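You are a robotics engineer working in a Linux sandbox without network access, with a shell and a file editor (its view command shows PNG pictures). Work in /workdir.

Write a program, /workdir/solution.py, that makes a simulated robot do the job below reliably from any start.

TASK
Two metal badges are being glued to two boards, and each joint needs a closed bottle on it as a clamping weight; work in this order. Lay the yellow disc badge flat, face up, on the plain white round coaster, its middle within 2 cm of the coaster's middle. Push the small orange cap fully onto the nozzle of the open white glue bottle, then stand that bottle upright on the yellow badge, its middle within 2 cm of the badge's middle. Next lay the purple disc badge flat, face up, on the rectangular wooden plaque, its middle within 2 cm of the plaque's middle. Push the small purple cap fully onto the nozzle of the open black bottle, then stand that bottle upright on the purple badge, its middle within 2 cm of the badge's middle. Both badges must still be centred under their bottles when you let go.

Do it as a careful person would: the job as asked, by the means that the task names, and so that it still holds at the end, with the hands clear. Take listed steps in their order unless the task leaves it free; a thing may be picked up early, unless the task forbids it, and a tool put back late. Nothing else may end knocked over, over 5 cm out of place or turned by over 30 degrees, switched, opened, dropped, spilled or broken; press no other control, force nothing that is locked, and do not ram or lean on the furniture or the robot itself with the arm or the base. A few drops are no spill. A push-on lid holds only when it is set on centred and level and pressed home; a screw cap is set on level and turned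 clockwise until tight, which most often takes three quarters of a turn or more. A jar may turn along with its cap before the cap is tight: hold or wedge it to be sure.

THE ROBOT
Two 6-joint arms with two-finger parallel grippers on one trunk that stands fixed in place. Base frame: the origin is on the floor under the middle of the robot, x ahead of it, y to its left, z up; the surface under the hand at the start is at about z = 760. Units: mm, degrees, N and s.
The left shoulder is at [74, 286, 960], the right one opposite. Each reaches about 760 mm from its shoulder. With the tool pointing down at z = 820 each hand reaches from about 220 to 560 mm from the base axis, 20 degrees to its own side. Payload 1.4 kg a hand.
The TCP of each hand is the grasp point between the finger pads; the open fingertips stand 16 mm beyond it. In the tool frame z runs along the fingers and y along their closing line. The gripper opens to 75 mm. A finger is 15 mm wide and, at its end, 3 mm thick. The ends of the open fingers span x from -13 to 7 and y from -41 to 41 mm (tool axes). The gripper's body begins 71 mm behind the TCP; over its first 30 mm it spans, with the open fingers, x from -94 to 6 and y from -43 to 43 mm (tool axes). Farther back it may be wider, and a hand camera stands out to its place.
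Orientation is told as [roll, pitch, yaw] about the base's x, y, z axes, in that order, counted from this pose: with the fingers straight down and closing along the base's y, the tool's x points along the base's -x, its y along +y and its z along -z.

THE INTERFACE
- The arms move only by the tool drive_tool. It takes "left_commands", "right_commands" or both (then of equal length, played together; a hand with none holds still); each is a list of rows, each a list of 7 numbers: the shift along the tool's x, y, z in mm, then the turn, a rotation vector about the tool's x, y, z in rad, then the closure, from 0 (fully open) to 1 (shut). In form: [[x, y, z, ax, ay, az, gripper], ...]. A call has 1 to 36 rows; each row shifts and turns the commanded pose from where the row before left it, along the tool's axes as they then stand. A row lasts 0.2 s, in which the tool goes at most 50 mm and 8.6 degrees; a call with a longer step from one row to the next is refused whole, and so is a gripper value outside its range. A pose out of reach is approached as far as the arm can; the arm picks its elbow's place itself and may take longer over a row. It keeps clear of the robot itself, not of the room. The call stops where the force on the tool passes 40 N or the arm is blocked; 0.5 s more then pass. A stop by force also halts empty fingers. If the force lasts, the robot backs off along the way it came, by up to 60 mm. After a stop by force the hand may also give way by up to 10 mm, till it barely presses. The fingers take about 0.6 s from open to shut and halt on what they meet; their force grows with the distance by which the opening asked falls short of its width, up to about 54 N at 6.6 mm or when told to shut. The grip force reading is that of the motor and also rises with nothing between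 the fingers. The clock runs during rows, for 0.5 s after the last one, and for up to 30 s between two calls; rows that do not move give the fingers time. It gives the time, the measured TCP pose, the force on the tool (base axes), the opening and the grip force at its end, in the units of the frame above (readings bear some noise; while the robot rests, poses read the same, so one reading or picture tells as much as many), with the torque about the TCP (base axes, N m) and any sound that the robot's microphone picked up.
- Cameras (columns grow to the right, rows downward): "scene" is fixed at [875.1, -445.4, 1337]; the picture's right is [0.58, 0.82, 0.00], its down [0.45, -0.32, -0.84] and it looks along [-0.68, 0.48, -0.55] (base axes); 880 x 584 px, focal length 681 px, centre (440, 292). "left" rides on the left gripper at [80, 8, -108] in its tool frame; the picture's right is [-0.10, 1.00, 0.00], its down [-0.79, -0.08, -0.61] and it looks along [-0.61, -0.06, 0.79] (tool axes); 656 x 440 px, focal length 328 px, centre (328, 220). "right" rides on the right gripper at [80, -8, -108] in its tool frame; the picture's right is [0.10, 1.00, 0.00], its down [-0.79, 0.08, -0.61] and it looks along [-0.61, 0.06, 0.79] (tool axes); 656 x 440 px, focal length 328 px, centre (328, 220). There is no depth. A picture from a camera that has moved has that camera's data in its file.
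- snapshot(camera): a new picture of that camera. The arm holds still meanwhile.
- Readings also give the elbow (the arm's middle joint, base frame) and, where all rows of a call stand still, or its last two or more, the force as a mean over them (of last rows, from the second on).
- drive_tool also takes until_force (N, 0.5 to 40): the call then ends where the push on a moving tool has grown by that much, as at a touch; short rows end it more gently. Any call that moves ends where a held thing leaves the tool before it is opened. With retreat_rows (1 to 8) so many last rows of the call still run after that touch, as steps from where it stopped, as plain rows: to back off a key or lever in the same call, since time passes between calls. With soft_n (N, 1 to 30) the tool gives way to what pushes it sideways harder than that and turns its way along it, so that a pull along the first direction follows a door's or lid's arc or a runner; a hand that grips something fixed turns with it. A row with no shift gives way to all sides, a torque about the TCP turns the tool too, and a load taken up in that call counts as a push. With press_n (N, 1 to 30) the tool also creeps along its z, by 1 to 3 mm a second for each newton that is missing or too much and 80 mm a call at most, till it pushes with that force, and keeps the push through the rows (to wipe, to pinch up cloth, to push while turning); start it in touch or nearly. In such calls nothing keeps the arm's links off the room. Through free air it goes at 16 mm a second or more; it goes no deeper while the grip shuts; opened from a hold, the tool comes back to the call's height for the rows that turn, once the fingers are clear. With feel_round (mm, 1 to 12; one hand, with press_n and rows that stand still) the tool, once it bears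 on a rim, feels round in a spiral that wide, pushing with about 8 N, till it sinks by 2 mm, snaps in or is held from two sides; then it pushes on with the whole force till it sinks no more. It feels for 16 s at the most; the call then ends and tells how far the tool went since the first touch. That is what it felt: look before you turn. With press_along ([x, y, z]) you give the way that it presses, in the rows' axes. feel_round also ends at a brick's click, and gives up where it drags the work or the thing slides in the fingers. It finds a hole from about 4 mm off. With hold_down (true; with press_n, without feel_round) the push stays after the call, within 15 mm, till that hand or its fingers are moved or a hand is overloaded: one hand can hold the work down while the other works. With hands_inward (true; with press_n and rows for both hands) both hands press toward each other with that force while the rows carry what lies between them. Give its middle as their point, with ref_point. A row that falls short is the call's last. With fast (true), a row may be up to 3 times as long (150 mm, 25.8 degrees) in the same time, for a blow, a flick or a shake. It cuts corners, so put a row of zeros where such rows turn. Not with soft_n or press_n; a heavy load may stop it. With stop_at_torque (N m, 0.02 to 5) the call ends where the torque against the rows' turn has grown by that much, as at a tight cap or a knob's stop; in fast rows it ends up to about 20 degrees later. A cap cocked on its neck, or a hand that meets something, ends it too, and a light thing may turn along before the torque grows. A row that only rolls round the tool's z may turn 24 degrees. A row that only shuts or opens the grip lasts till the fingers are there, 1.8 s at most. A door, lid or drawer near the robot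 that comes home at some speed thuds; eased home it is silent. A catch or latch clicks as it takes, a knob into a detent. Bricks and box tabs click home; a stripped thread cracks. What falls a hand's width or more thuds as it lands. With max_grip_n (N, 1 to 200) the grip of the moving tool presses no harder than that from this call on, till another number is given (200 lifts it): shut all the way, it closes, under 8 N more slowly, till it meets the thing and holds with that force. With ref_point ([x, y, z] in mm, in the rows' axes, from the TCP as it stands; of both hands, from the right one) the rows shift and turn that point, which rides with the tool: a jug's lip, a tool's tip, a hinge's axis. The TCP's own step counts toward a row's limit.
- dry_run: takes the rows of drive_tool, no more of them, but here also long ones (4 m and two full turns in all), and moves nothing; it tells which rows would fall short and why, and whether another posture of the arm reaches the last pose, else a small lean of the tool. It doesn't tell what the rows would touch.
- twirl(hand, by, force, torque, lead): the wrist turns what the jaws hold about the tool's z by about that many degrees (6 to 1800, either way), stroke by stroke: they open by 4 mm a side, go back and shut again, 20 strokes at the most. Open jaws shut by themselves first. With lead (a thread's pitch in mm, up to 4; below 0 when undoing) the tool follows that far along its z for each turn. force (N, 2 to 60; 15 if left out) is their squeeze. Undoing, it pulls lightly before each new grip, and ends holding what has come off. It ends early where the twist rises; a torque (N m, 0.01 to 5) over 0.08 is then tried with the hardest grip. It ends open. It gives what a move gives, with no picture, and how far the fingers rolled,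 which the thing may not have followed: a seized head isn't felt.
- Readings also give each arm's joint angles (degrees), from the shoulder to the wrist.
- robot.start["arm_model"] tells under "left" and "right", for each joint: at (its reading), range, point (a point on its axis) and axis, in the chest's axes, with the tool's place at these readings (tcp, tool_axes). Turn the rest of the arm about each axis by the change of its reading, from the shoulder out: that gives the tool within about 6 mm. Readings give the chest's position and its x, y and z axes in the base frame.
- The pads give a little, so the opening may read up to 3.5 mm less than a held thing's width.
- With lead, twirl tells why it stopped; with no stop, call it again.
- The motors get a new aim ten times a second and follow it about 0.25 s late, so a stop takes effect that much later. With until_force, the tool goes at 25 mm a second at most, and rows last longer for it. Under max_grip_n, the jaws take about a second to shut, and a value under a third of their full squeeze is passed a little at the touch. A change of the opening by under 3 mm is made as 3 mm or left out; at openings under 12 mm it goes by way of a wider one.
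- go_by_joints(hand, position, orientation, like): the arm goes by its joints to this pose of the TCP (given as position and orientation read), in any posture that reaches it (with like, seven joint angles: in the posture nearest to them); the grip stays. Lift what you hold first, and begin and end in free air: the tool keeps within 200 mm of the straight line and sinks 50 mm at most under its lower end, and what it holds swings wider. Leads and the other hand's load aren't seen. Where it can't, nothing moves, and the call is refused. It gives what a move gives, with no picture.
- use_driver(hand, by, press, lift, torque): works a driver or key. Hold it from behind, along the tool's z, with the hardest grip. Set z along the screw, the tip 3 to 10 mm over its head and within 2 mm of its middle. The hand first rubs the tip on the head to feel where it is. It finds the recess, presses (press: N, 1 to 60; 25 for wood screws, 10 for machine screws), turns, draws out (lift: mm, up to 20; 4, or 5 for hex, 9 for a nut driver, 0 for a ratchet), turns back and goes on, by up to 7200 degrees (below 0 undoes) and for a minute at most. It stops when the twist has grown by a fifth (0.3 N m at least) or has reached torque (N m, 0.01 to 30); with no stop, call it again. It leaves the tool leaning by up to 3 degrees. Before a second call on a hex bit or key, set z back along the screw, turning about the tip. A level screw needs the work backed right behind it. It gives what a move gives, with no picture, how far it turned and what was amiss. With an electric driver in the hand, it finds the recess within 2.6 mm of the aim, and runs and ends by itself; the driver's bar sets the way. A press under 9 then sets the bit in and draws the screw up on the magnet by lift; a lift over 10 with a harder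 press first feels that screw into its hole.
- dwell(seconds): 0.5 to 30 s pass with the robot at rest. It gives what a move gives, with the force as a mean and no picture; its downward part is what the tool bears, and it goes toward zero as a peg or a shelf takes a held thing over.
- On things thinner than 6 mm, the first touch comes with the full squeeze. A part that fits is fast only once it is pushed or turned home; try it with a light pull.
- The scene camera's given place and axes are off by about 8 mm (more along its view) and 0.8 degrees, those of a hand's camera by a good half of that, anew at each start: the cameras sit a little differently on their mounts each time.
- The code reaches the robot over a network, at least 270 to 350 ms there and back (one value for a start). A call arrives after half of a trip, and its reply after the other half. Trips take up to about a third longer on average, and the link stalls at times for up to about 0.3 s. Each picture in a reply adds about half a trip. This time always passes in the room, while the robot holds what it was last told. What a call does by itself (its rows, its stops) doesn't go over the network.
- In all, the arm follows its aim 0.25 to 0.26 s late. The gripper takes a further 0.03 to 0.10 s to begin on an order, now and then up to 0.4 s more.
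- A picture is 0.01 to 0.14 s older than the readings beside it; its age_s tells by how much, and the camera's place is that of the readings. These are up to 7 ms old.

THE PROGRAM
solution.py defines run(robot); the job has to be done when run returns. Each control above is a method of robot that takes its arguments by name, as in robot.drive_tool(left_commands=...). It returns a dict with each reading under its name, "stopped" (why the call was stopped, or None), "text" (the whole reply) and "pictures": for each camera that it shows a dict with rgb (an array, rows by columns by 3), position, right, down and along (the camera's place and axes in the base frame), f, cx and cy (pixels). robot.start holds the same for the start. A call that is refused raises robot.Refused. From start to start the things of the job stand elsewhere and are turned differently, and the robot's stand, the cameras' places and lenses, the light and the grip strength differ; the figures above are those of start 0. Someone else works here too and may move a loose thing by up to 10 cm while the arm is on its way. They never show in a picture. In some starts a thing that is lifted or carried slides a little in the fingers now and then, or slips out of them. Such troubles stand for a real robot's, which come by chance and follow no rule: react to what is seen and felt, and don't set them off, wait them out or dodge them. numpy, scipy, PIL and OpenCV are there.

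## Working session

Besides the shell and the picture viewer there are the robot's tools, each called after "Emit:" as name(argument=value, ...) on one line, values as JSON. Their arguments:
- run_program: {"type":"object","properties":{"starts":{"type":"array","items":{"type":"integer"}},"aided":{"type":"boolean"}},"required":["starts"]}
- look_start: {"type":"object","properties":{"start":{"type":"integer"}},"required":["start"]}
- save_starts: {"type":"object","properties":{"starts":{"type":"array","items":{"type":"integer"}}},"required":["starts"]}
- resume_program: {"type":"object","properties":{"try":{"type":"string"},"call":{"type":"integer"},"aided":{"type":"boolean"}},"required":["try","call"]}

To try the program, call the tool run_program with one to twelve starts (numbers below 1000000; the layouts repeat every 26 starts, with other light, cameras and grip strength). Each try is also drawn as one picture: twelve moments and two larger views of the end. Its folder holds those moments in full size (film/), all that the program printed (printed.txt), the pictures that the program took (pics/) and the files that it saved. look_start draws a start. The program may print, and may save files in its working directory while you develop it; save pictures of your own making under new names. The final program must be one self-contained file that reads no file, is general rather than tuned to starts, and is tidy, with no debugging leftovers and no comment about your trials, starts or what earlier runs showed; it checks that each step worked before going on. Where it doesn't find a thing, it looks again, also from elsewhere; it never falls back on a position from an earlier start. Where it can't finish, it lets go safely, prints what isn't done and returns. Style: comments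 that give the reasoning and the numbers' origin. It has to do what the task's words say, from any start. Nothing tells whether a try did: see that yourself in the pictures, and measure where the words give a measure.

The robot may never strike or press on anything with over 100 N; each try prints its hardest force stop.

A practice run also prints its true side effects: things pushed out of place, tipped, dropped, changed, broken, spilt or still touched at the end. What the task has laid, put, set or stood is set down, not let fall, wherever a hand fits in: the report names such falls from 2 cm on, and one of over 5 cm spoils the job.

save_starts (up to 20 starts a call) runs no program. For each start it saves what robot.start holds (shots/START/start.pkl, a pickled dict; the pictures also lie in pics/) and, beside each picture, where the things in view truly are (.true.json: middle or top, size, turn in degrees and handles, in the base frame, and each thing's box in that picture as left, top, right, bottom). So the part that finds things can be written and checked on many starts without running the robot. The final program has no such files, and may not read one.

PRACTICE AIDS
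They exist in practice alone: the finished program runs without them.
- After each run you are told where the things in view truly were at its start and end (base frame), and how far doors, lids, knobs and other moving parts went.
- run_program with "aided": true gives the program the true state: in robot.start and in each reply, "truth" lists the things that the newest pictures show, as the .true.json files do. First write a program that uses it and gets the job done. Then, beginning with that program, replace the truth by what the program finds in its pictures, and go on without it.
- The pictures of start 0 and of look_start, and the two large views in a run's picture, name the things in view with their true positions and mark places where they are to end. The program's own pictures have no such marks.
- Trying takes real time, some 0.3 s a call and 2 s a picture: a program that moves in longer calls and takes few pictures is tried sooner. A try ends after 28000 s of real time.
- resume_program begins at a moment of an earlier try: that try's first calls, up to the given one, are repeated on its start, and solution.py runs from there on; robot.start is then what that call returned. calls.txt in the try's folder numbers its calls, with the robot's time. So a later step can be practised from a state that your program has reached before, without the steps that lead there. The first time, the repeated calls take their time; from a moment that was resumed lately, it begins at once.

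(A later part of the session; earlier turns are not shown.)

Emit:
run_program(starts=[413,414,415,416,417,418,419,420,421,422,423,424])

```text
start 413: the program ran to its end; ended at 254 s after 154 calls; force stops 0; side effects: none; picture: runs/040_start413/film.png
truly, at the start (base frame, mm): badge blank middle [360.0, 220.0, 763.0], turned -90.0 degrees; blank coaster middle [450.0, 180.0, 762.0], turned -90.0 degrees; glue bottle middle [450.0, 300.0, 832.0], turned -90.0 degrees; badge blank middle [350.0, -70.0, 763.0], turned -90.0 degrees; wooden plaque middle [450.0, -20.0, 767.0], turned -90.0 degrees; resin bottle middle [450.0, -160.0, 832.0], turned -90.0 degrees; glue bottle cap middle [350.0, 40.0, 773.0], turned -90.0 degrees; resin bottle cap middle [350.0, 120.0, 773.0], turned -90.0 degrees; order card middle [570.0, 410.0, 760.0], turned -86.0 degrees
truly, at the end (base frame, mm): badge blank middle [451.0, 181.0, 767.0], turned -80.0 degrees; blank coaster middle [450.0, 180.0, 762.0], turned -90.0 degrees; glue bottle middle [453.0, 179.0, 842.0], turned -107.0 degrees; wooden plaque middle [450.0, -20.0, 767.0], turned -90.0 degrees; resin bottle middle [452.0, -19.0, 852.0], turned -74.0 degrees; glue bottle cap middle [453.0, 179.0, 905.0], turned -66.0 degrees; order card middle [570.0, 410.0, 760.0], turned -86.0 degrees; mailer box middle [450.0, 680.0, 790.0], turned -90.0 degrees; mailer lid middle [558.0, 680.0, 913.0], turned to 105.0 degrees (shut 0.0, open 115.0); resin bottle cap middle [452.0, -19.0, 916.0], turned -85.0 degrees; eraser middle [620.0, 550.0, 766.0], turned -70.0 degrees
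truly, parts that move: flamingo pencil pouch zip slider slides from 0 (shut) to 209 (open) mm: 0 at the start, 0 to 0 on the way, 0 at the end; flamingo pencil pouch flap turns from 0 (shut) to 40 (open) degrees: -0 at the start, -0 to -0 on the way, -0 at the end; mailer lid turns from 0 (shut) to 115 (open) degrees: 105 at the start, 105 to 105 on the way, 105 at the end
Bringing the yellow badge to the coaster.
Bringing the orange cap to the white bottle.
Bringing the white bottle to the yellow badge.
Bringing the purple badge to the plaque.
Setback: the purple badge has been moved.
Bringing the purple badge to the plaque.
Bringing the purple cap to the black bottle.
Bringing the black bottle to the purple badge.
Done: both badges are centred on their boards, each under its closed bottle.

start 414: the program ran to its end; ended at 226 s after 145 calls; force stops 0; side effects: none; picture: runs/040_start414/film.png
truly, at the start (base frame, mm): badge blank middle [310.0, 120.0, 763.0], turned -90.0 degrees; blank coaster middle [400.0, 80.0, 762.0], turned -90.0 degrees; glue bottle middle [400.0, 200.0, 832.0], turned -90.0 degrees; badge blank middle [300.0, -170.0, 763.0], turned -90.0 degrees; wooden plaque middle [400.0, -120.0, 767.0], turned -90.0 degrees; resin bottle middle [400.0, -260.0, 832.0], turned -90.0 degrees; resin bottle cap middle [300.0, 20.0, 773.0], turned -90.0 degrees; glue bottle cap middle [300.0, -60.0, 773.0], turned -90.0 degrees; flamingo pencil pouch flap middle [590.0, -228.0, 773.0], turned to -0.0 degrees (shut 0.0, open 40.0); toy brick box middle [609.0, -52.0, 775.0], turned -170.0 degrees; square highlighter middle [631.0, -100.0, 767.0], turned 87.0 degrees; flamingo pencil pouch zip slider middle [646.0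, -131.0, 785.0], slid to 0.0 (shut 0.0, open 209.0); square highlighter middle [640.0, -112.0, 767.0], turned 88.0 degrees; order card middle [520.0, 310.0, 760.0], turned -86.0 degrees; wrapped leopard purse middle [652.0, -162.0, 772.0], turned -90.0 degrees
truly, at the end (base frame, mm): badge blank middle [402.0, 78.0, 767.0], turned -87.0 degrees; blank coaster middle [400.0, 80.0, 762.0], turned -90.0 degrees; glue bottle middle [405.0, 75.0, 842.0], turned -107.0 degrees; badge blank middle [400.0, -120.0, 777.0], turned -91.0 degrees; wooden plaque middle [400.0, -120.0, 767.0], turned -90.0 degrees; resin bottle middle [401.0, -120.0, 852.0], turned -70.0 degrees; resin bottle cap middle [401.0, -119.0, 916.0], turned -92.0 degrees; order card middle [520.0, 310.0, 760.0], turned -86.0 degrees; glue bottle cap middle [405.0, 75.0, 905.0], turned -66.0 degrees; flamingo pencil pouch flap middle [590.0, -228.0, 773.0], turned to -0.0 degrees (shut 0.0, open 40.0)
truly, parts that move: flamingo pencil pouch flap turns from 0 (shut) to 40 (open) degrees: -0 at the start, -0 to -0 on the way, -0 at the end; flamingo pencil pouch zip slider slides from 0 (shut) to 209 (open) mm: 0 at the start, 0 to 0 on the way, 0 at the end; mailer lid turns from 0 (shut) to 115 (open) degrees: 105 at the start, 105 to 105 on the way, 105 at the end
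Bringing the yellow badge to the coaster.
Bringing the orange cap to the white bottle.
Bringing the white bottle to the yellow badge.
Bringing the purple badge to the plaque.
Bringing the purple cap to the black bottle.
Bringing the black bottle to the purple badge.
Done: both badges are centred on their boards, each under its closed bottle.

start 415: the program ran to its end; ended at 260 s after 159 calls; force stops 0; side effects: none; picture: runs/040_start415/film.png
truly, at the start (base frame, mm): badge blank middle [360.0, 270.0, 763.0], turned -90.0 degrees; blank coaster middle [450.0, 230.0, 762.0], turned -90.0 degrees; glue bottle middle [450.0, 350.0, 832.0], turned -90.0 degrees; badge blank middle [350.0, -20.0, 763.0], turned -90.0 degrees; wooden plaque middle [450.0, 30.0, 767.0], turned -90.0 degrees; resin bottle middle [450.0, -110.0, 832.0], turned -90.0 degrees; resin bottle cap middle [350.0, 170.0, 773.0], turned -90.0 degrees; glue bottle cap middle [350.0, 90.0, 773.0], turned -90.0 degrees; flamingo pencil pouch flap middle [640.0, -78.0, 773.0], turned to -0.0 degrees (shut 0.0, open 40.0); gem painting kit middle [717.0, -139.0, 770.0], turned -90.0 degrees; mesh zip pouch flap middle [783.0, -278.0, 765.0], turned to -0.0 degrees (shut 0.0, open 40.0); mesh zip pouch middle [784.0, -276.0, 763.0], turned -90.0 degrees; order card middle [570.0, 460.0, 760.0], turned -86.0 degrees; satin pouch middle [761.0, -120.0, 762.0], turned -90.0 degrees; postal scale middle [610.0, -660.0, 769.0], turned -90.0 degrees; wrapped leopard purse middle [702.0, -12.0, 772.0], turned -90.0 degrees
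truly, at the end (base frame, mm): blank coaster middle [450.0, 230.0, 762.0], turned -90.0 degrees; glue bottle middle [452.0, 230.0, 842.0], turned -108.0 degrees; wooden plaque middle [450.0, 30.0, 767.0], turned -90.0 degrees; resin bottle middle [450.0, 32.0, 852.0], turned -79.0 degrees; glue bottle cap middle [452.0, 230.0, 905.0], turned -66.0 degrees; resin bottle cap middle [450.0, 32.0, 916.0], turned -112.0 degrees
truly, parts that move: flamingo pencil pouch flap turns from 0 (shut) to 40 (open) degrees: -0 at the start, -0 to -0 on the way, -0 at the end; mesh zip pouch flap turns from 0 (shut) to 40 (open) degrees: -0 at the start, -0 to -0 on the way, -0 at the end; mailer lid turns from 0 (shut) to 115 (open) degrees: 105 at the start, 105 to 105 on the way, 105 at the end; flamingo pencil pouch zip slider slides from 0 (shut) to 209 (open) mm: 0 at the start, 0 to 0 on the way, 0 at the end
Bringing the yellow badge to the coaster.
Bringing the orange cap to the white bottle.
Bringing the white bottle to the yellow badge.
Bringing the purple badge to the plaque.
Bringing the purple cap to the black bottle.
Bringing the black bottle to the purple badge.
Done: both badges are centred on their boards, each under its closed bottle.

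start 416: the program ran to its end; ended at 244 s after 143 calls; force stops 0; side effects: none; picture: runs/040_start416/film.png
truly, at the start (base frame, mm): badge blank middle [360.0, 70.0, 763.0], turned -90.0 degrees; blank coaster middle [450.0, 30.0, 762.0], turned -90.0 degrees; glue bottle middle [450.0, 150.0, 832.0], turned -90.0 degrees; badge blank middle [350.0, -220.0, 763.0], turned -90.0 degrees; wooden plaque middle [450.0, -170.0, 767.0], turned -90.0 degrees; resin bottle middle [450.0, -310.0, 832.0], turned -90.0 degrees; glue bottle cap middle [350.0, -110.0, 773.0], turned -90.0 degrees; resin bottle cap middle [350.0, -30.0, 773.0], turned -90.0 degrees; order card middle [570.0, 260.0, 760.0], turned -86.0 degrees; flamingo pencil pouch flap middle [640.0, -278.0, 773.0], turned to -0.0 degrees (shut 0.0, open 40.0)
truly, at the end (base frame, mm): badge blank middle [450.0, 30.0, 767.0], turned -87.0 degrees; blank coaster middle [450.0, 29.0, 762.0], turned -90.0 degrees; glue bottle middle [451.0, 29.0, 842.0], turned -103.0 degrees; badge blank middle [450.0, -170.0, 777.0], turned -87.0 degrees; wooden plaque middle [450.0, -170.0, 767.0], turned -90.0 degrees; resin bottle middle [450.0, -169.0, 852.0], turned -70.0 degrees; resin bottle cap middle [450.0, -169.0, 916.0], turned -114.0 degrees; mailer lid middle [558.0, 530.0, 913.0], turned to 105.0 degrees (shut 0.0, open 115.0); mailer box middle [450.0, 530.0, 790.0], turned -90.0 degrees; order card middle [570.0, 260.0, 760.0], turned -86.0 degrees; eraser middle [620.0, 400.0, 766.0], turned -70.0 degrees; glue bottle cap middle [451.0, 29.0, 905.0], turned -69.0 degrees; flamingo pencil pouch flap middle [640.0, -278.0, 773.0], turned to -0.0 degrees (shut 0.0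, open 40.0)
truly, parts that move: flamingo pencil pouch flap turns from 0 (shut) to 40 (open) degrees: -0 at the start, -0 to -0 on the way, -0 at the end; flamingo pencil pouch zip slider slides from 0 (shut) to 209 (open) mm: 0 at the start, 0 to 0 on the way, 0 at the end; mailer lid turns from 0 (shut) to 115 (open) degrees: 105 at the start, 105 to 105 on the way, 105 at the end
Bringing the yellow badge to the coaster.
Bringing the orange cap to the white bottle.
Bringing the white bottle to the yellow badge.
Bringing the purple badge to the plaque.
Bringing the purple cap to the black bottle.
Bringing the black bottle to the purple badge.
Done: both badges are centred on their boards, each under its closed bottle.

start 417: the program ran to its end; ended at 286 s after 169 calls; force stops 0; side effects: none; picture: runs/040_start417/film.png
truly, at the start (base frame, mm): badge blank middle [460.0, 170.0, 763.0], turned -90.0 degrees; blank coaster middle [550.0, 130.0, 762.0], turned -90.0 degrees; glue bottle middle [550.0, 250.0, 832.0], turned -90.0 degrees; badge blank middle [450.0, -120.0, 763.0], turned -90.0 degrees; wooden plaque middle [550.0, -70.0, 767.0], turned -90.0 degrees; resin bottle middle [550.0, -210.0, 832.0], turned -90.0 degrees; glue bottle cap middle [450.0, -10.0, 773.0], turned -90.0 degrees; resin bottle cap middle [450.0, 70.0, 773.0], turned -90.0 degrees; mailer box middle [550.0, 630.0, 790.0], turned -90.0 degrees; mailer lid middle [658.0, 630.0, 913.0], turned to 105.0 degrees (shut 0.0, open 115.0)
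truly, at the end (base frame, mm): badge blank middle [551.0, 129.0, 767.0], turned -79.0 degrees; blank coaster middle [550.0, 130.0, 762.0], turned -90.0 degrees; glue bottle middle [551.0, 126.0, 842.0], turned -99.0 degrees; badge blank middle [552.0, -70.0, 777.0], turned -90.0 degrees; wooden plaque middle [550.0, -70.0, 767.0], turned -90.0 degrees; resin bottle middle [552.0, -70.0, 852.0], turned -75.0 degrees; glue bottle cap middle [551.0, 126.0, 905.0], turned -66.0 degrees; resin bottle cap middle [552.0, -70.0, 916.0], turned -106.0 degrees
truly, parts that move: mailer lid turns from 0 (shut) to 115 (open) degrees: 105 at the start, 105 to 105 on the way, 105 at the end; flamingo pencil pouch zip slider slides from 0 (shut) to 209 (open) mm: 0 at the start, 0 to 0 on the way, 0 at the end; flamingo pencil pouch flap turns from 0 (shut) to 40 (open) degrees: -0 at the start, -0 to -0 on the way, -0 at the end
Bringing the yellow badge to the coaster.
Bringing the orange cap to the white bottle.
Bringing the white bottle to the yellow badge.
Setback: the white bottle has slid in the fingers.
Bringing the white bottle to the yellow badge.
Bringing the purple badge to the plaque.
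Bringing the purple cap to the black bottle.
Bringing the black bottle to the purple badge.
Done: both badges are centred on their boards, each under its closed bottle.

start 418: the program ran to its end; ended at 259 s after 150 calls; force stops 0; side effects: none; picture: runs/040_start418/film.png
truly, at the start (base frame, mm): badge blank middle [410.0, 170.0, 763.0], turned -90.0 degrees; blank coaster middle [500.0, 130.0, 762.0], turned -90.0 degrees; glue bottle middle [500.0, 250.0, 832.0], turned -90.0 degrees; badge blank middle [400.0, -120.0, 763.0], turned -90.0 degrees; wooden plaque middle [500.0, -70.0, 767.0], turned -90.0 degrees; resin bottle middle [500.0, -210.0, 832.0], turned -90.0 degrees; glue bottle cap middle [400.0, -10.0, 773.0], turned -90.0 degrees; resin bottle cap middle [400.0, 70.0, 773.0], turned -90.0 degrees; mailer box middle [500.0, 630.0, 790.0], turned -90.0 degrees; mailer lid middle [608.0, 630.0, 913.0], turned to 105.0 degrees (shut 0.0, open 115.0)
truly, at the end (base frame, mm): badge blank middle [501.0, 131.0, 767.0], turned -90.0 degrees; blank coaster middle [501.0, 132.0, 762.0], turned -90.0 degrees; glue bottle middle [503.0, 130.0, 842.0], turned -105.0 degrees; badge blank middle [498.0, -70.0, 777.0], turned -90.0 degrees; wooden plaque middle [500.0, -70.0, 767.0], turned -90.0 degrees; resin bottle middle [498.0, -69.0, 852.0], turned -74.0 degrees; glue bottle cap middle [503.0, 130.0, 905.0], turned -69.0 degrees; mailer box middle [500.0, 630.0, 790.0], turned -90.0 degrees; mailer lid middle [608.0, 630.0, 913.0], turned to 105.0 degrees (shut 0.0, open 115.0); resin bottle cap middle [498.0, -69.0, 916.0], turned -98.0 degrees; order card middle [620.0, 360.0, 760.0], turned -86.0 degrees
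truly, parts that move: mailer lid turns from 0 (shut) to 115 (open) degrees: 105 at the start, 105 to 105 on the way, 105 at the end; flamingo pencil pouch zip slider slides from 0 (shut) to 209 (open) mm: 0 at the start, 0 to 0 on the way, 0 at the end; flamingo pencil pouch flap turns from 0 (shut) to 40 (open) degrees: -0 at the start, -0 to -0 on the way, -0 at the end
Bringing the yellow badge to the coaster.
Bringing the orange cap to the white bottle.
Bringing the white bottle to the yellow badge.
Bringing the purple badge to the plaque.
Bringing the purple cap to the black bottle.
Bringing the black bottle to the purple badge.
Done: both badges are centred on their boards, each under its closed bottle.

start 419: the program ran to its end; ended at 272 s after 162 calls; force stops 0; side effects: none; picture: runs/040_start419/film.png
truly, at the start (base frame, mm): badge blank middle [360.0, 220.0, 763.0], turned -90.0 degrees; blank coaster middle [450.0, 180.0, 762.0], turned -90.0 degrees; glue bottle middle [450.0, 300.0, 832.0], turned -90.0 degrees; badge blank middle [350.0, -70.0, 763.0], turned -90.0 degrees; wooden plaque middle [450.0, -20.0, 767.0], turned -90.0 degrees; resin bottle middle [450.0, -160.0, 832.0], turned -90.0 degrees; resin bottle cap middle [350.0, 120.0, 773.0], turned -90.0 degrees; glue bottle cap middle [350.0, 40.0, 773.0], turned -90.0 degrees; flamingo pencil pouch flap middle [640.0, -128.0, 773.0], turned to -0.0 degrees (shut 0.0, open 40.0); order card middle [570.0, 410.0, 760.0], turned -86.0 degrees
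truly, at the end (base frame, mm): badge blank middle [453.0, 179.0, 767.0], turned -80.0 degrees; blank coaster middle [450.0, 180.0, 762.0], turned -90.0 degrees; glue bottle middle [453.0, 179.0, 842.0], turned -107.0 degrees; badge blank middle [451.0, -19.0, 777.0], turned -93.0 degrees; wooden plaque middle [450.0, -20.0, 767.0], turned -90.0 degrees; resin bottle middle [449.0, -17.0, 852.0], turned -81.0 degrees; glue bottle cap middle [453.0, 179.0, 905.0], turned -65.0 degrees; order card middle [570.0, 410.0, 760.0], turned -86.0 degrees; mailer box middle [450.0, 680.0, 790.0], turned -90.0 degrees; resin bottle cap middle [449.0, -17.0, 916.0], turned -94.0 degrees
truly, parts that move: flamingo pencil pouch flap turns from 0 (shut) to 40 (open) degrees: -0 at the start, -0 to -0 on the way, -0 at the end; flamingo pencil pouch zip slider slides from 0 (shut) to 209 (open) mm: 0 at the start, 0 to 0 on the way, 0 at the end; mailer lid turns from 0 (shut) to 115 (open) degrees: 105 at the start, 105 to 105 on the way, 105 at the end
Bringing the yellow badge to the coaster.
Bringing the orange cap to the white bottle.
Bringing the white bottle to the yellow badge.
Bringing the purple badge to the plaque.
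Bringing the purple cap to the black bottle.
Bringing the black bottle to the purple badge.
Setback: the black bottle has slid in the fingers.
Setback: the black bottle has slipped out of the fingers.
Bringing the black bottle to the purple badge.
Done: both badges are centred on their boards, each under its closed bottle.

start 420: the program ran to its end; ended at 236 s after 146 calls; force stops 0; side effects: none; picture: runs/040_start420/film.png
truly, at the start (base frame, mm): badge blank middle [360.0, 170.0, 763.0], turned -90.0 degrees; blank coaster middle [450.0, 130.0, 762.0], turned -90.0 degrees; glue bottle middle [450.0, 250.0, 832.0], turned -90.0 degrees; badge blank middle [350.0, -120.0, 763.0], turned -90.0 degrees; wooden plaque middle [450.0, -70.0, 767.0], turned -90.0 degrees; resin bottle middle [450.0, -210.0, 832.0], turned -90.0 degrees; resin bottle cap middle [350.0, 70.0, 773.0], turned -90.0 degrees; glue bottle cap middle [350.0, -10.0, 773.0], turned -90.0 degrees; order card middle [570.0, 360.0, 760.0], turned -86.0 degrees
truly, at the end (base frame, mm): badge blank middle [449.0, 131.0, 767.0], turned -90.0 degrees; blank coaster middle [450.0, 130.0, 762.0], turned -90.0 degrees; glue bottle middle [451.0, 130.0, 842.0], turned -106.0 degrees; badge blank middle [451.0, -71.0, 777.0], turned -90.0 degrees; wooden plaque middle [450.0, -70.0, 767.0], turned -90.0 degrees; resin bottle middle [452.0, -71.0, 852.0], turned -72.0 degrees; glue bottle cap middle [451.0, 130.0, 905.0], turned -65.0 degrees; mailer lid middle [558.0, 630.0, 913.0], turned to 105.0 degrees (shut 0.0, open 115.0); mailer box middle [450.0, 630.0, 790.0], turned -90.0 degrees; resin bottle cap middle [452.0, -71.0, 916.0], turned -99.0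 degrees; order card middle [570.0, 360.0, 760.0], turned -86.0 degrees; eraser middle [620.0, 500.0, 766.0], turned -70.0 degrees
truly, parts that move: flamingo pencil pouch zip slider slides from 0 (shut) to 209 (open) mm: 0 at the start, 0 to 0 on the way, 0 at the end; flamingo pencil pouch flap turns from 0 (shut) to 40 (open) degrees: -0 at the start, -0 to -0 on the way, -0 at the end; mailer lid turns from 0 (shut) to 115 (open) degrees: 105 at the start, 105 to 105 on the way, 105 at the end
Bringing the yellow badge to the coaster.
Bringing the orange cap to the white bottle.
Bringing the white bottle to the yellow badge.
Bringing the purple badge to the plaque.
Bringing the purple cap to the black bottle.
Bringing the black bottle to the purple badge.
Done: both badges are centred on their boards, each under its closed bottle.

start 421: the program ran to its end; ended at 246 s after 147 calls; force stops 0; side effects: none; picture: runs/040_start421/film.png
truly, at the start (base frame, mm): badge blank middle [360.0, 120.0, 763.0], turned -90.0 degrees; blank coaster middle [450.0, 80.0, 762.0], turned -90.0 degrees; glue bottle middle [450.0, 200.0, 832.0], turned -90.0 degrees; badge blank middle [350.0, -170.0, 763.0], turned -90.0 degrees; wooden plaque middle [450.0, -120.0, 767.0], turned -90.0 degrees; resin bottle middle [450.0, -260.0, 832.0], turned -90.0 degrees; glue bottle cap middle [350.0, -60.0, 773.0], turned -90.0 degrees; resin bottle cap middle [350.0, 20.0, 773.0], turned -90.0 degrees; flamingo pencil pouch flap middle [640.0, -228.0, 773.0], turned to -0.0 degrees (shut 0.0, open 40.0)
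truly, at the end (base frame, mm): badge blank middle [453.0, 80.0, 767.0], turned -89.0 degrees; blank coaster middle [450.0, 80.0, 762.0], turned -90.0 degrees; glue bottle middle [455.0, 79.0, 842.0], turned -105.0 degrees; badge blank middle [451.0, -120.0, 777.0], turned -90.0 degrees; wooden plaque middle [450.0, -120.0, 767.0], turned -90.0 degrees; resin bottle middle [450.0, -119.0, 852.0], turned -71.0 degrees; resin bottle cap middle [450.0, -119.0, 916.0], turned -101.0 degrees; mailer box middle [450.0, 580.0, 790.0], turned -90.0 degrees; mailer lid middle [558.0, 580.0, 913.0], turned to 105.0 degrees (shut 0.0, open 115.0); glue bottle cap middle [455.0, 79.0, 905.0], turned -70.0 degrees; order card middle [570.0, 310.0, 760.0], turned -86.0 degrees; eraser middle [620.0, 450.0, 766.0], turned -70.0 degrees
truly, parts that move: flamingo pencil pouch flap turns from 0 (shut) to 40 (open) degrees: -0 at the start, -0 to -0 on the way, -0 at the end; flamingo pencil pouch zip slider slides from 0 (shut) to 209 (open) mm: 0 at the start, 0 to 0 on the way, 0 at the end; mailer lid turns from 0 (shut) to 115 (open) degrees: 105 at the start, 105 to 105 on the way, 105 at the end
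Bringing the yellow badge to the coaster.
Bringing the orange cap to the white bottle.
Bringing the white bottle to the yellow badge.
Bringing the purple badge to the plaque.
Bringing the purple cap to the black bottle.
Bringing the black bottle to the purple badge.
Done: both badges are centred on their boards, each under its closed bottle.

start 422: the program ran to its end; ended at 238 s after 151 calls; force stops 0; side effects: none; picture: runs/040_start422/film.png
truly, at the start (base frame, mm): badge blank middle [410.0, 220.0, 763.0], turned -90.0 degrees; blank coaster middle [500.0, 180.0, 762.0], turned -90.0 degrees; glue bottle middle [500.0, 300.0, 832.0], turned -90.0 degrees; badge blank middle [400.0, -70.0, 763.0], turned -90.0 degrees; wooden plaque middle [500.0, -20.0, 767.0], turned -90.0 degrees; resin bottle middle [500.0, -160.0, 832.0], turned -90.0 degrees; resin bottle cap middle [400.0, 120.0, 773.0], turned -90.0 degrees; glue bottle cap middle [400.0, 40.0, 773.0], turned -90.0 degrees
truly, at the end (base frame, mm): badge blank middle [501.0, 180.0, 767.0], turned -102.0 degrees; blank coaster middle [500.0, 180.0, 762.0], turned -90.0 degrees; glue bottle middle [503.0, 180.0, 842.0], turned -106.0 degrees; wooden plaque middle [500.0, -20.0, 767.0], turned -90.0 degrees; resin bottle middle [502.0, -17.0, 852.0], turned -75.0 degrees; glue bottle cap middle [503.0, 180.0, 905.0], turned -67.0 degrees; order card middle [620.0, 410.0, 760.0], turned -86.0 degrees
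truly, parts that move: flamingo pencil pouch zip slider slides from 0 (shut) to 209 (open) mm: 0 at the start, 0 to 0 on the way, 0 at the end; mailer lid turns from 0 (shut) to 115 (open) degrees: 105 at the start, 105 to 105 on the way, 105 at the end; flamingo pencil pouch flap turns from 0 (shut) to 40 (open) degrees: -0 at the start, -0 to -0 on the way, -0 at the end
Bringing the yellow badge to the coaster.
Setback: the yellow badge has been moved.
Bringing the yellow badge to the coaster.
Bringing the orange cap to the white bottle.
Bringing the white bottle to the yellow badge.
Bringing the purple badge to the plaque.
Bringing the purple cap to the black bottle.
Bringing the black bottle to the purple badge.
Done: both badges are centred on their boards, each under its closed bottle.

start 423: the program ran to its end; ended at 234 s after 143 calls; force stops 0; side effects: none; picture: runs/040_start423/film.png
truly, at the start (base frame, mm): badge blank middle [360.0, 120.0, 763.0], turned -90.0 degrees; blank coaster middle [450.0, 80.0, 762.0], turned -90.0 degrees; glue bottle middle [450.0, 200.0, 832.0], turned -90.0 degrees; badge blank middle [350.0, -170.0, 763.0], turned -90.0 degrees; wooden plaque middle [450.0, -120.0, 767.0], turned -90.0 degrees; resin bottle middle [450.0, -260.0, 832.0], turned -90.0 degrees; glue bottle cap middle [350.0, -60.0, 773.0], turned -90.0 degrees; resin bottle cap middle [350.0, 20.0, 773.0], turned -90.0 degrees; flamingo pencil pouch flap middle [640.0, -228.0, 773.0], turned to -0.0 degrees (shut 0.0, open 40.0); toy brick box middle [659.0, -52.0, 775.0], turned -170.0 degrees; square highlighter middle [681.0, -100.0, 767.0], turned 87.0 degrees
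truly, at the end (base frame, mm): badge blank middle [451.0, 81.0, 767.0], turned -88.0 degrees; blank coaster middle [450.0, 80.0, 762.0], turned -90.0 degrees; glue bottle middle [454.0, 80.0, 842.0], turned -105.0 degrees; badge blank middle [450.0, -119.0, 777.0], turned -90.0 degrees; wooden plaque middle [450.0, -120.0, 767.0], turned -90.0 degrees; resin bottle middle [450.0, -119.0, 852.0], turned -71.0 degrees; mailer box middle [450.0, 580.0, 790.0], turned -90.0 degrees; resin bottle cap middle [450.0, -118.0, 916.0], turned -101.0 degrees; glue bottle cap middle [454.0, 80.0, 905.0], turned -68.0 degrees; order card middle [570.0, 310.0, 760.0], turned -86.0 degrees
truly, parts that move: flamingo pencil pouch flap turns from 0 (shut) to 40 (open) degrees: -0 at the start, -0 to -0 on the way, -0 at the end; flamingo pencil pouch zip slider slides from 0 (shut) to 209 (open) mm: 0 at the start, 0 to 0 on the way, 0 at the end; mailer lid turns from 0 (shut) to 115 (open) degrees: 105 at the start, 105 to 105 on the way, 105 at the end
Bringing the yellow badge to the coaster.
Bringing the orange cap to the white bottle.
Bringing the white bottle to the yellow badge.
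Bringing the purple badge to the plaque.
Bringing the purple cap to the black bottle.
Bringing the black bottle to the purple badge.
Done: both badges are centred on their boards, each under its closed bottle.

start 424: the program ran to its end; ended at 247 s after 150 calls; force stops 0; side effects: none; picture: runs/040_start424/film.png
truly, at the start (base frame, mm): badge blank middle [360.0, 170.0, 763.0], turned -90.0 degrees; blank coaster middle [450.0, 130.0, 762.0], turned -90.0 degrees; glue bottle middle [450.0, 250.0, 832.0], turned -90.0 degrees; badge blank middle [350.0, -120.0, 763.0], turned -90.0 degrees; wooden plaque middle [450.0, -70.0, 767.0], turned -90.0 degrees; resin bottle middle [450.0, -210.0, 832.0], turned -90.0 degrees; resin bottle cap middle [350.0, 70.0, 773.0], turned -90.0 degrees; glue bottle cap middle [350.0, -10.0, 773.0], turned -90.0 degrees; order card middle [570.0, 360.0, 760.0], turned -86.0 degrees
truly, at the end (base frame, mm): badge blank middle [453.0, 128.0, 767.0], turned -100.0 degrees; blank coaster middle [450.0, 130.0, 762.0], turned -90.0 degrees; glue bottle middle [454.0, 126.0, 842.0], turned -107.0 degrees; badge blank middle [449.0, -71.0, 777.0], turned -92.0 degrees; wooden plaque middle [450.0, -70.0, 767.0], turned -90.0 degrees; resin bottle middle [451.0, -71.0, 852.0], turned -72.0 degrees; glue bottle cap middle [454.0, 126.0, 905.0], turned -68.0 degrees; mailer lid middle [558.0, 630.0, 913.0], turned to 105.0 degrees (shut 0.0, open 115.0); mailer box middle [450.0, 630.0, 790.0], turned -90.0 degrees; order card middle [570.0, 360.0, 760.0], turned -86.0 degrees; resin bottle cap middle [451.0, -71.0, 916.0], turned -88.0 degrees; eraser middle [620.0, 500.0, 766.0], turned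 -70.0 degrees
truly, parts that move: flamingo pencil pouch zip slider slides from 0 (shut) to 209 (open) mm: 0 at the start, 0 to 0 on the way, 0 at the end; mailer lid turns from 0 (shut) to 115 (open) degrees: 105 at the start, 105 to 105 on the way, 105 at the end; flamingo pencil pouch flap turns from 0 (shut) to 40 (open) degrees: -0 at the start, -0 to -0 on the way, -0 at the end
Bringing the yellow badge to the coaster.
Setback: the yellow badge has been moved.
Bringing the yellow badge to the coaster.
Bringing the orange cap to the white bottle.
Bringing the white bottle to the yellow badge.
Bringing the purple badge to the plaque.
Bringing the purple cap to the black bottle.
Bringing the black bottle to the purple badge.
Done: both badges are centred on their boards, each under its closed bottle.
```

View /workdir/runs/040_start422/film.png

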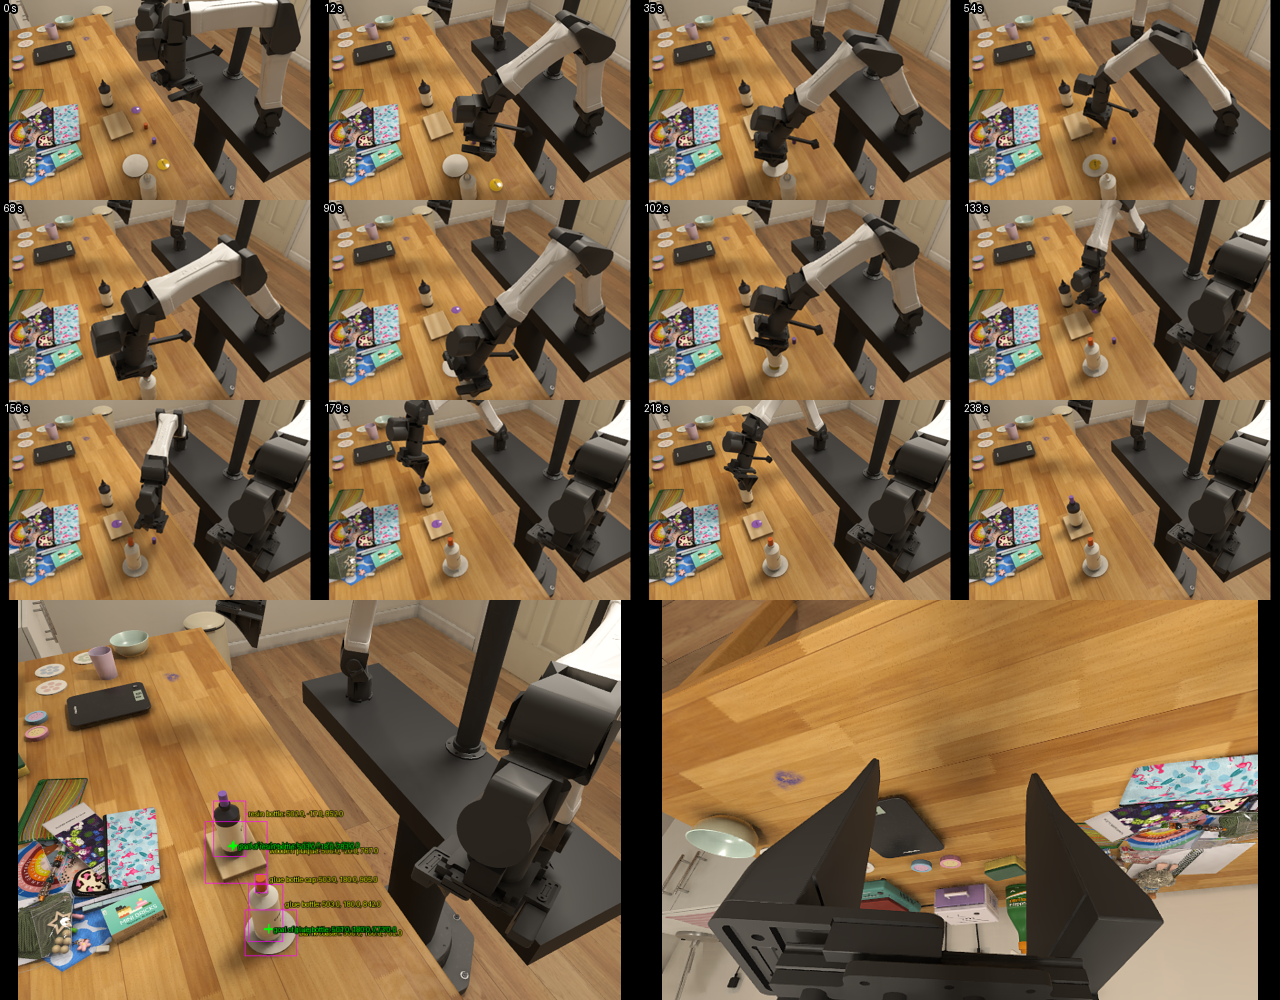

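View /workdir/runs/040_start419/film.png

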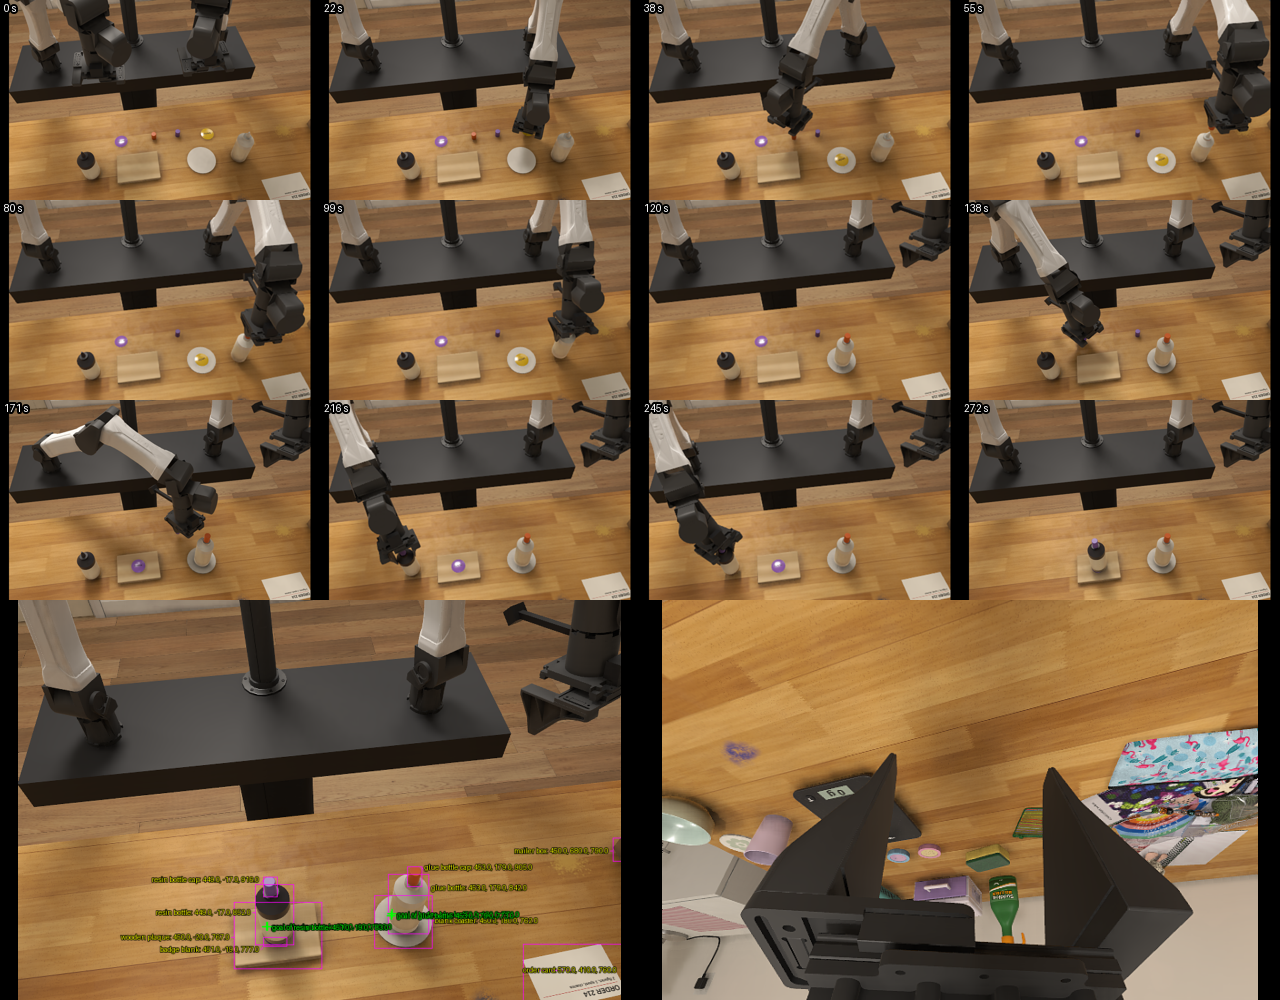

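```bash
cd /workdir; ls runs/040_start422/pics | tail -12; ls runs/040_start422/film; cat mont.py | head -30
```

```text
164_scene.json
164_scene.png
166_right.json
166_right.png
168_right.json
168_right.png
170_right.json
170_right.png
177_right.json
177_right.png
179_scene.json
179_scene.png
00_0s.png
01_12s.png
02_35s.png
03_54s.png
04_68s.png
05_90s.png
06_102s.png
07_133s.png
08_156s.png
09_179s.png
10_218s.png
11_238s.png
import pickle,cv2,numpy as np,sys
def mont(ids,cam,fn,cols=3,sc=1):
    ims=[]
    for i in ids:
        s=pickle.load(open(f'shots/{i}/start.pkl','rb'))
        im=s['pictures'][cam]['rgb'][:,:,::-1].copy()
        im=cv2.resize(im,None,fx=sc,fy=sc,interpolation=cv2.INTER_AREA)
        cv2.putText(im,str(i),(5,25),0,0.8,(0,255,255),2)
        ims.append(im)
    while len(ims)%cols: ims.append(ims[0]*0)
    cv2.imwrite(fn,np.vstack([np.hstack(ims[r:r+cols]) for r in range(0,len(ims),cols)]))
if __name__=='__main__':
    mont(range(0,9),'scene','pics/m0.png',3,0.7)
    mont(range(9,18),'scene','pics/m1.png',3,0.7)
    mont(range(18,27),'scene','pics/m2.png',3,0.7)
```

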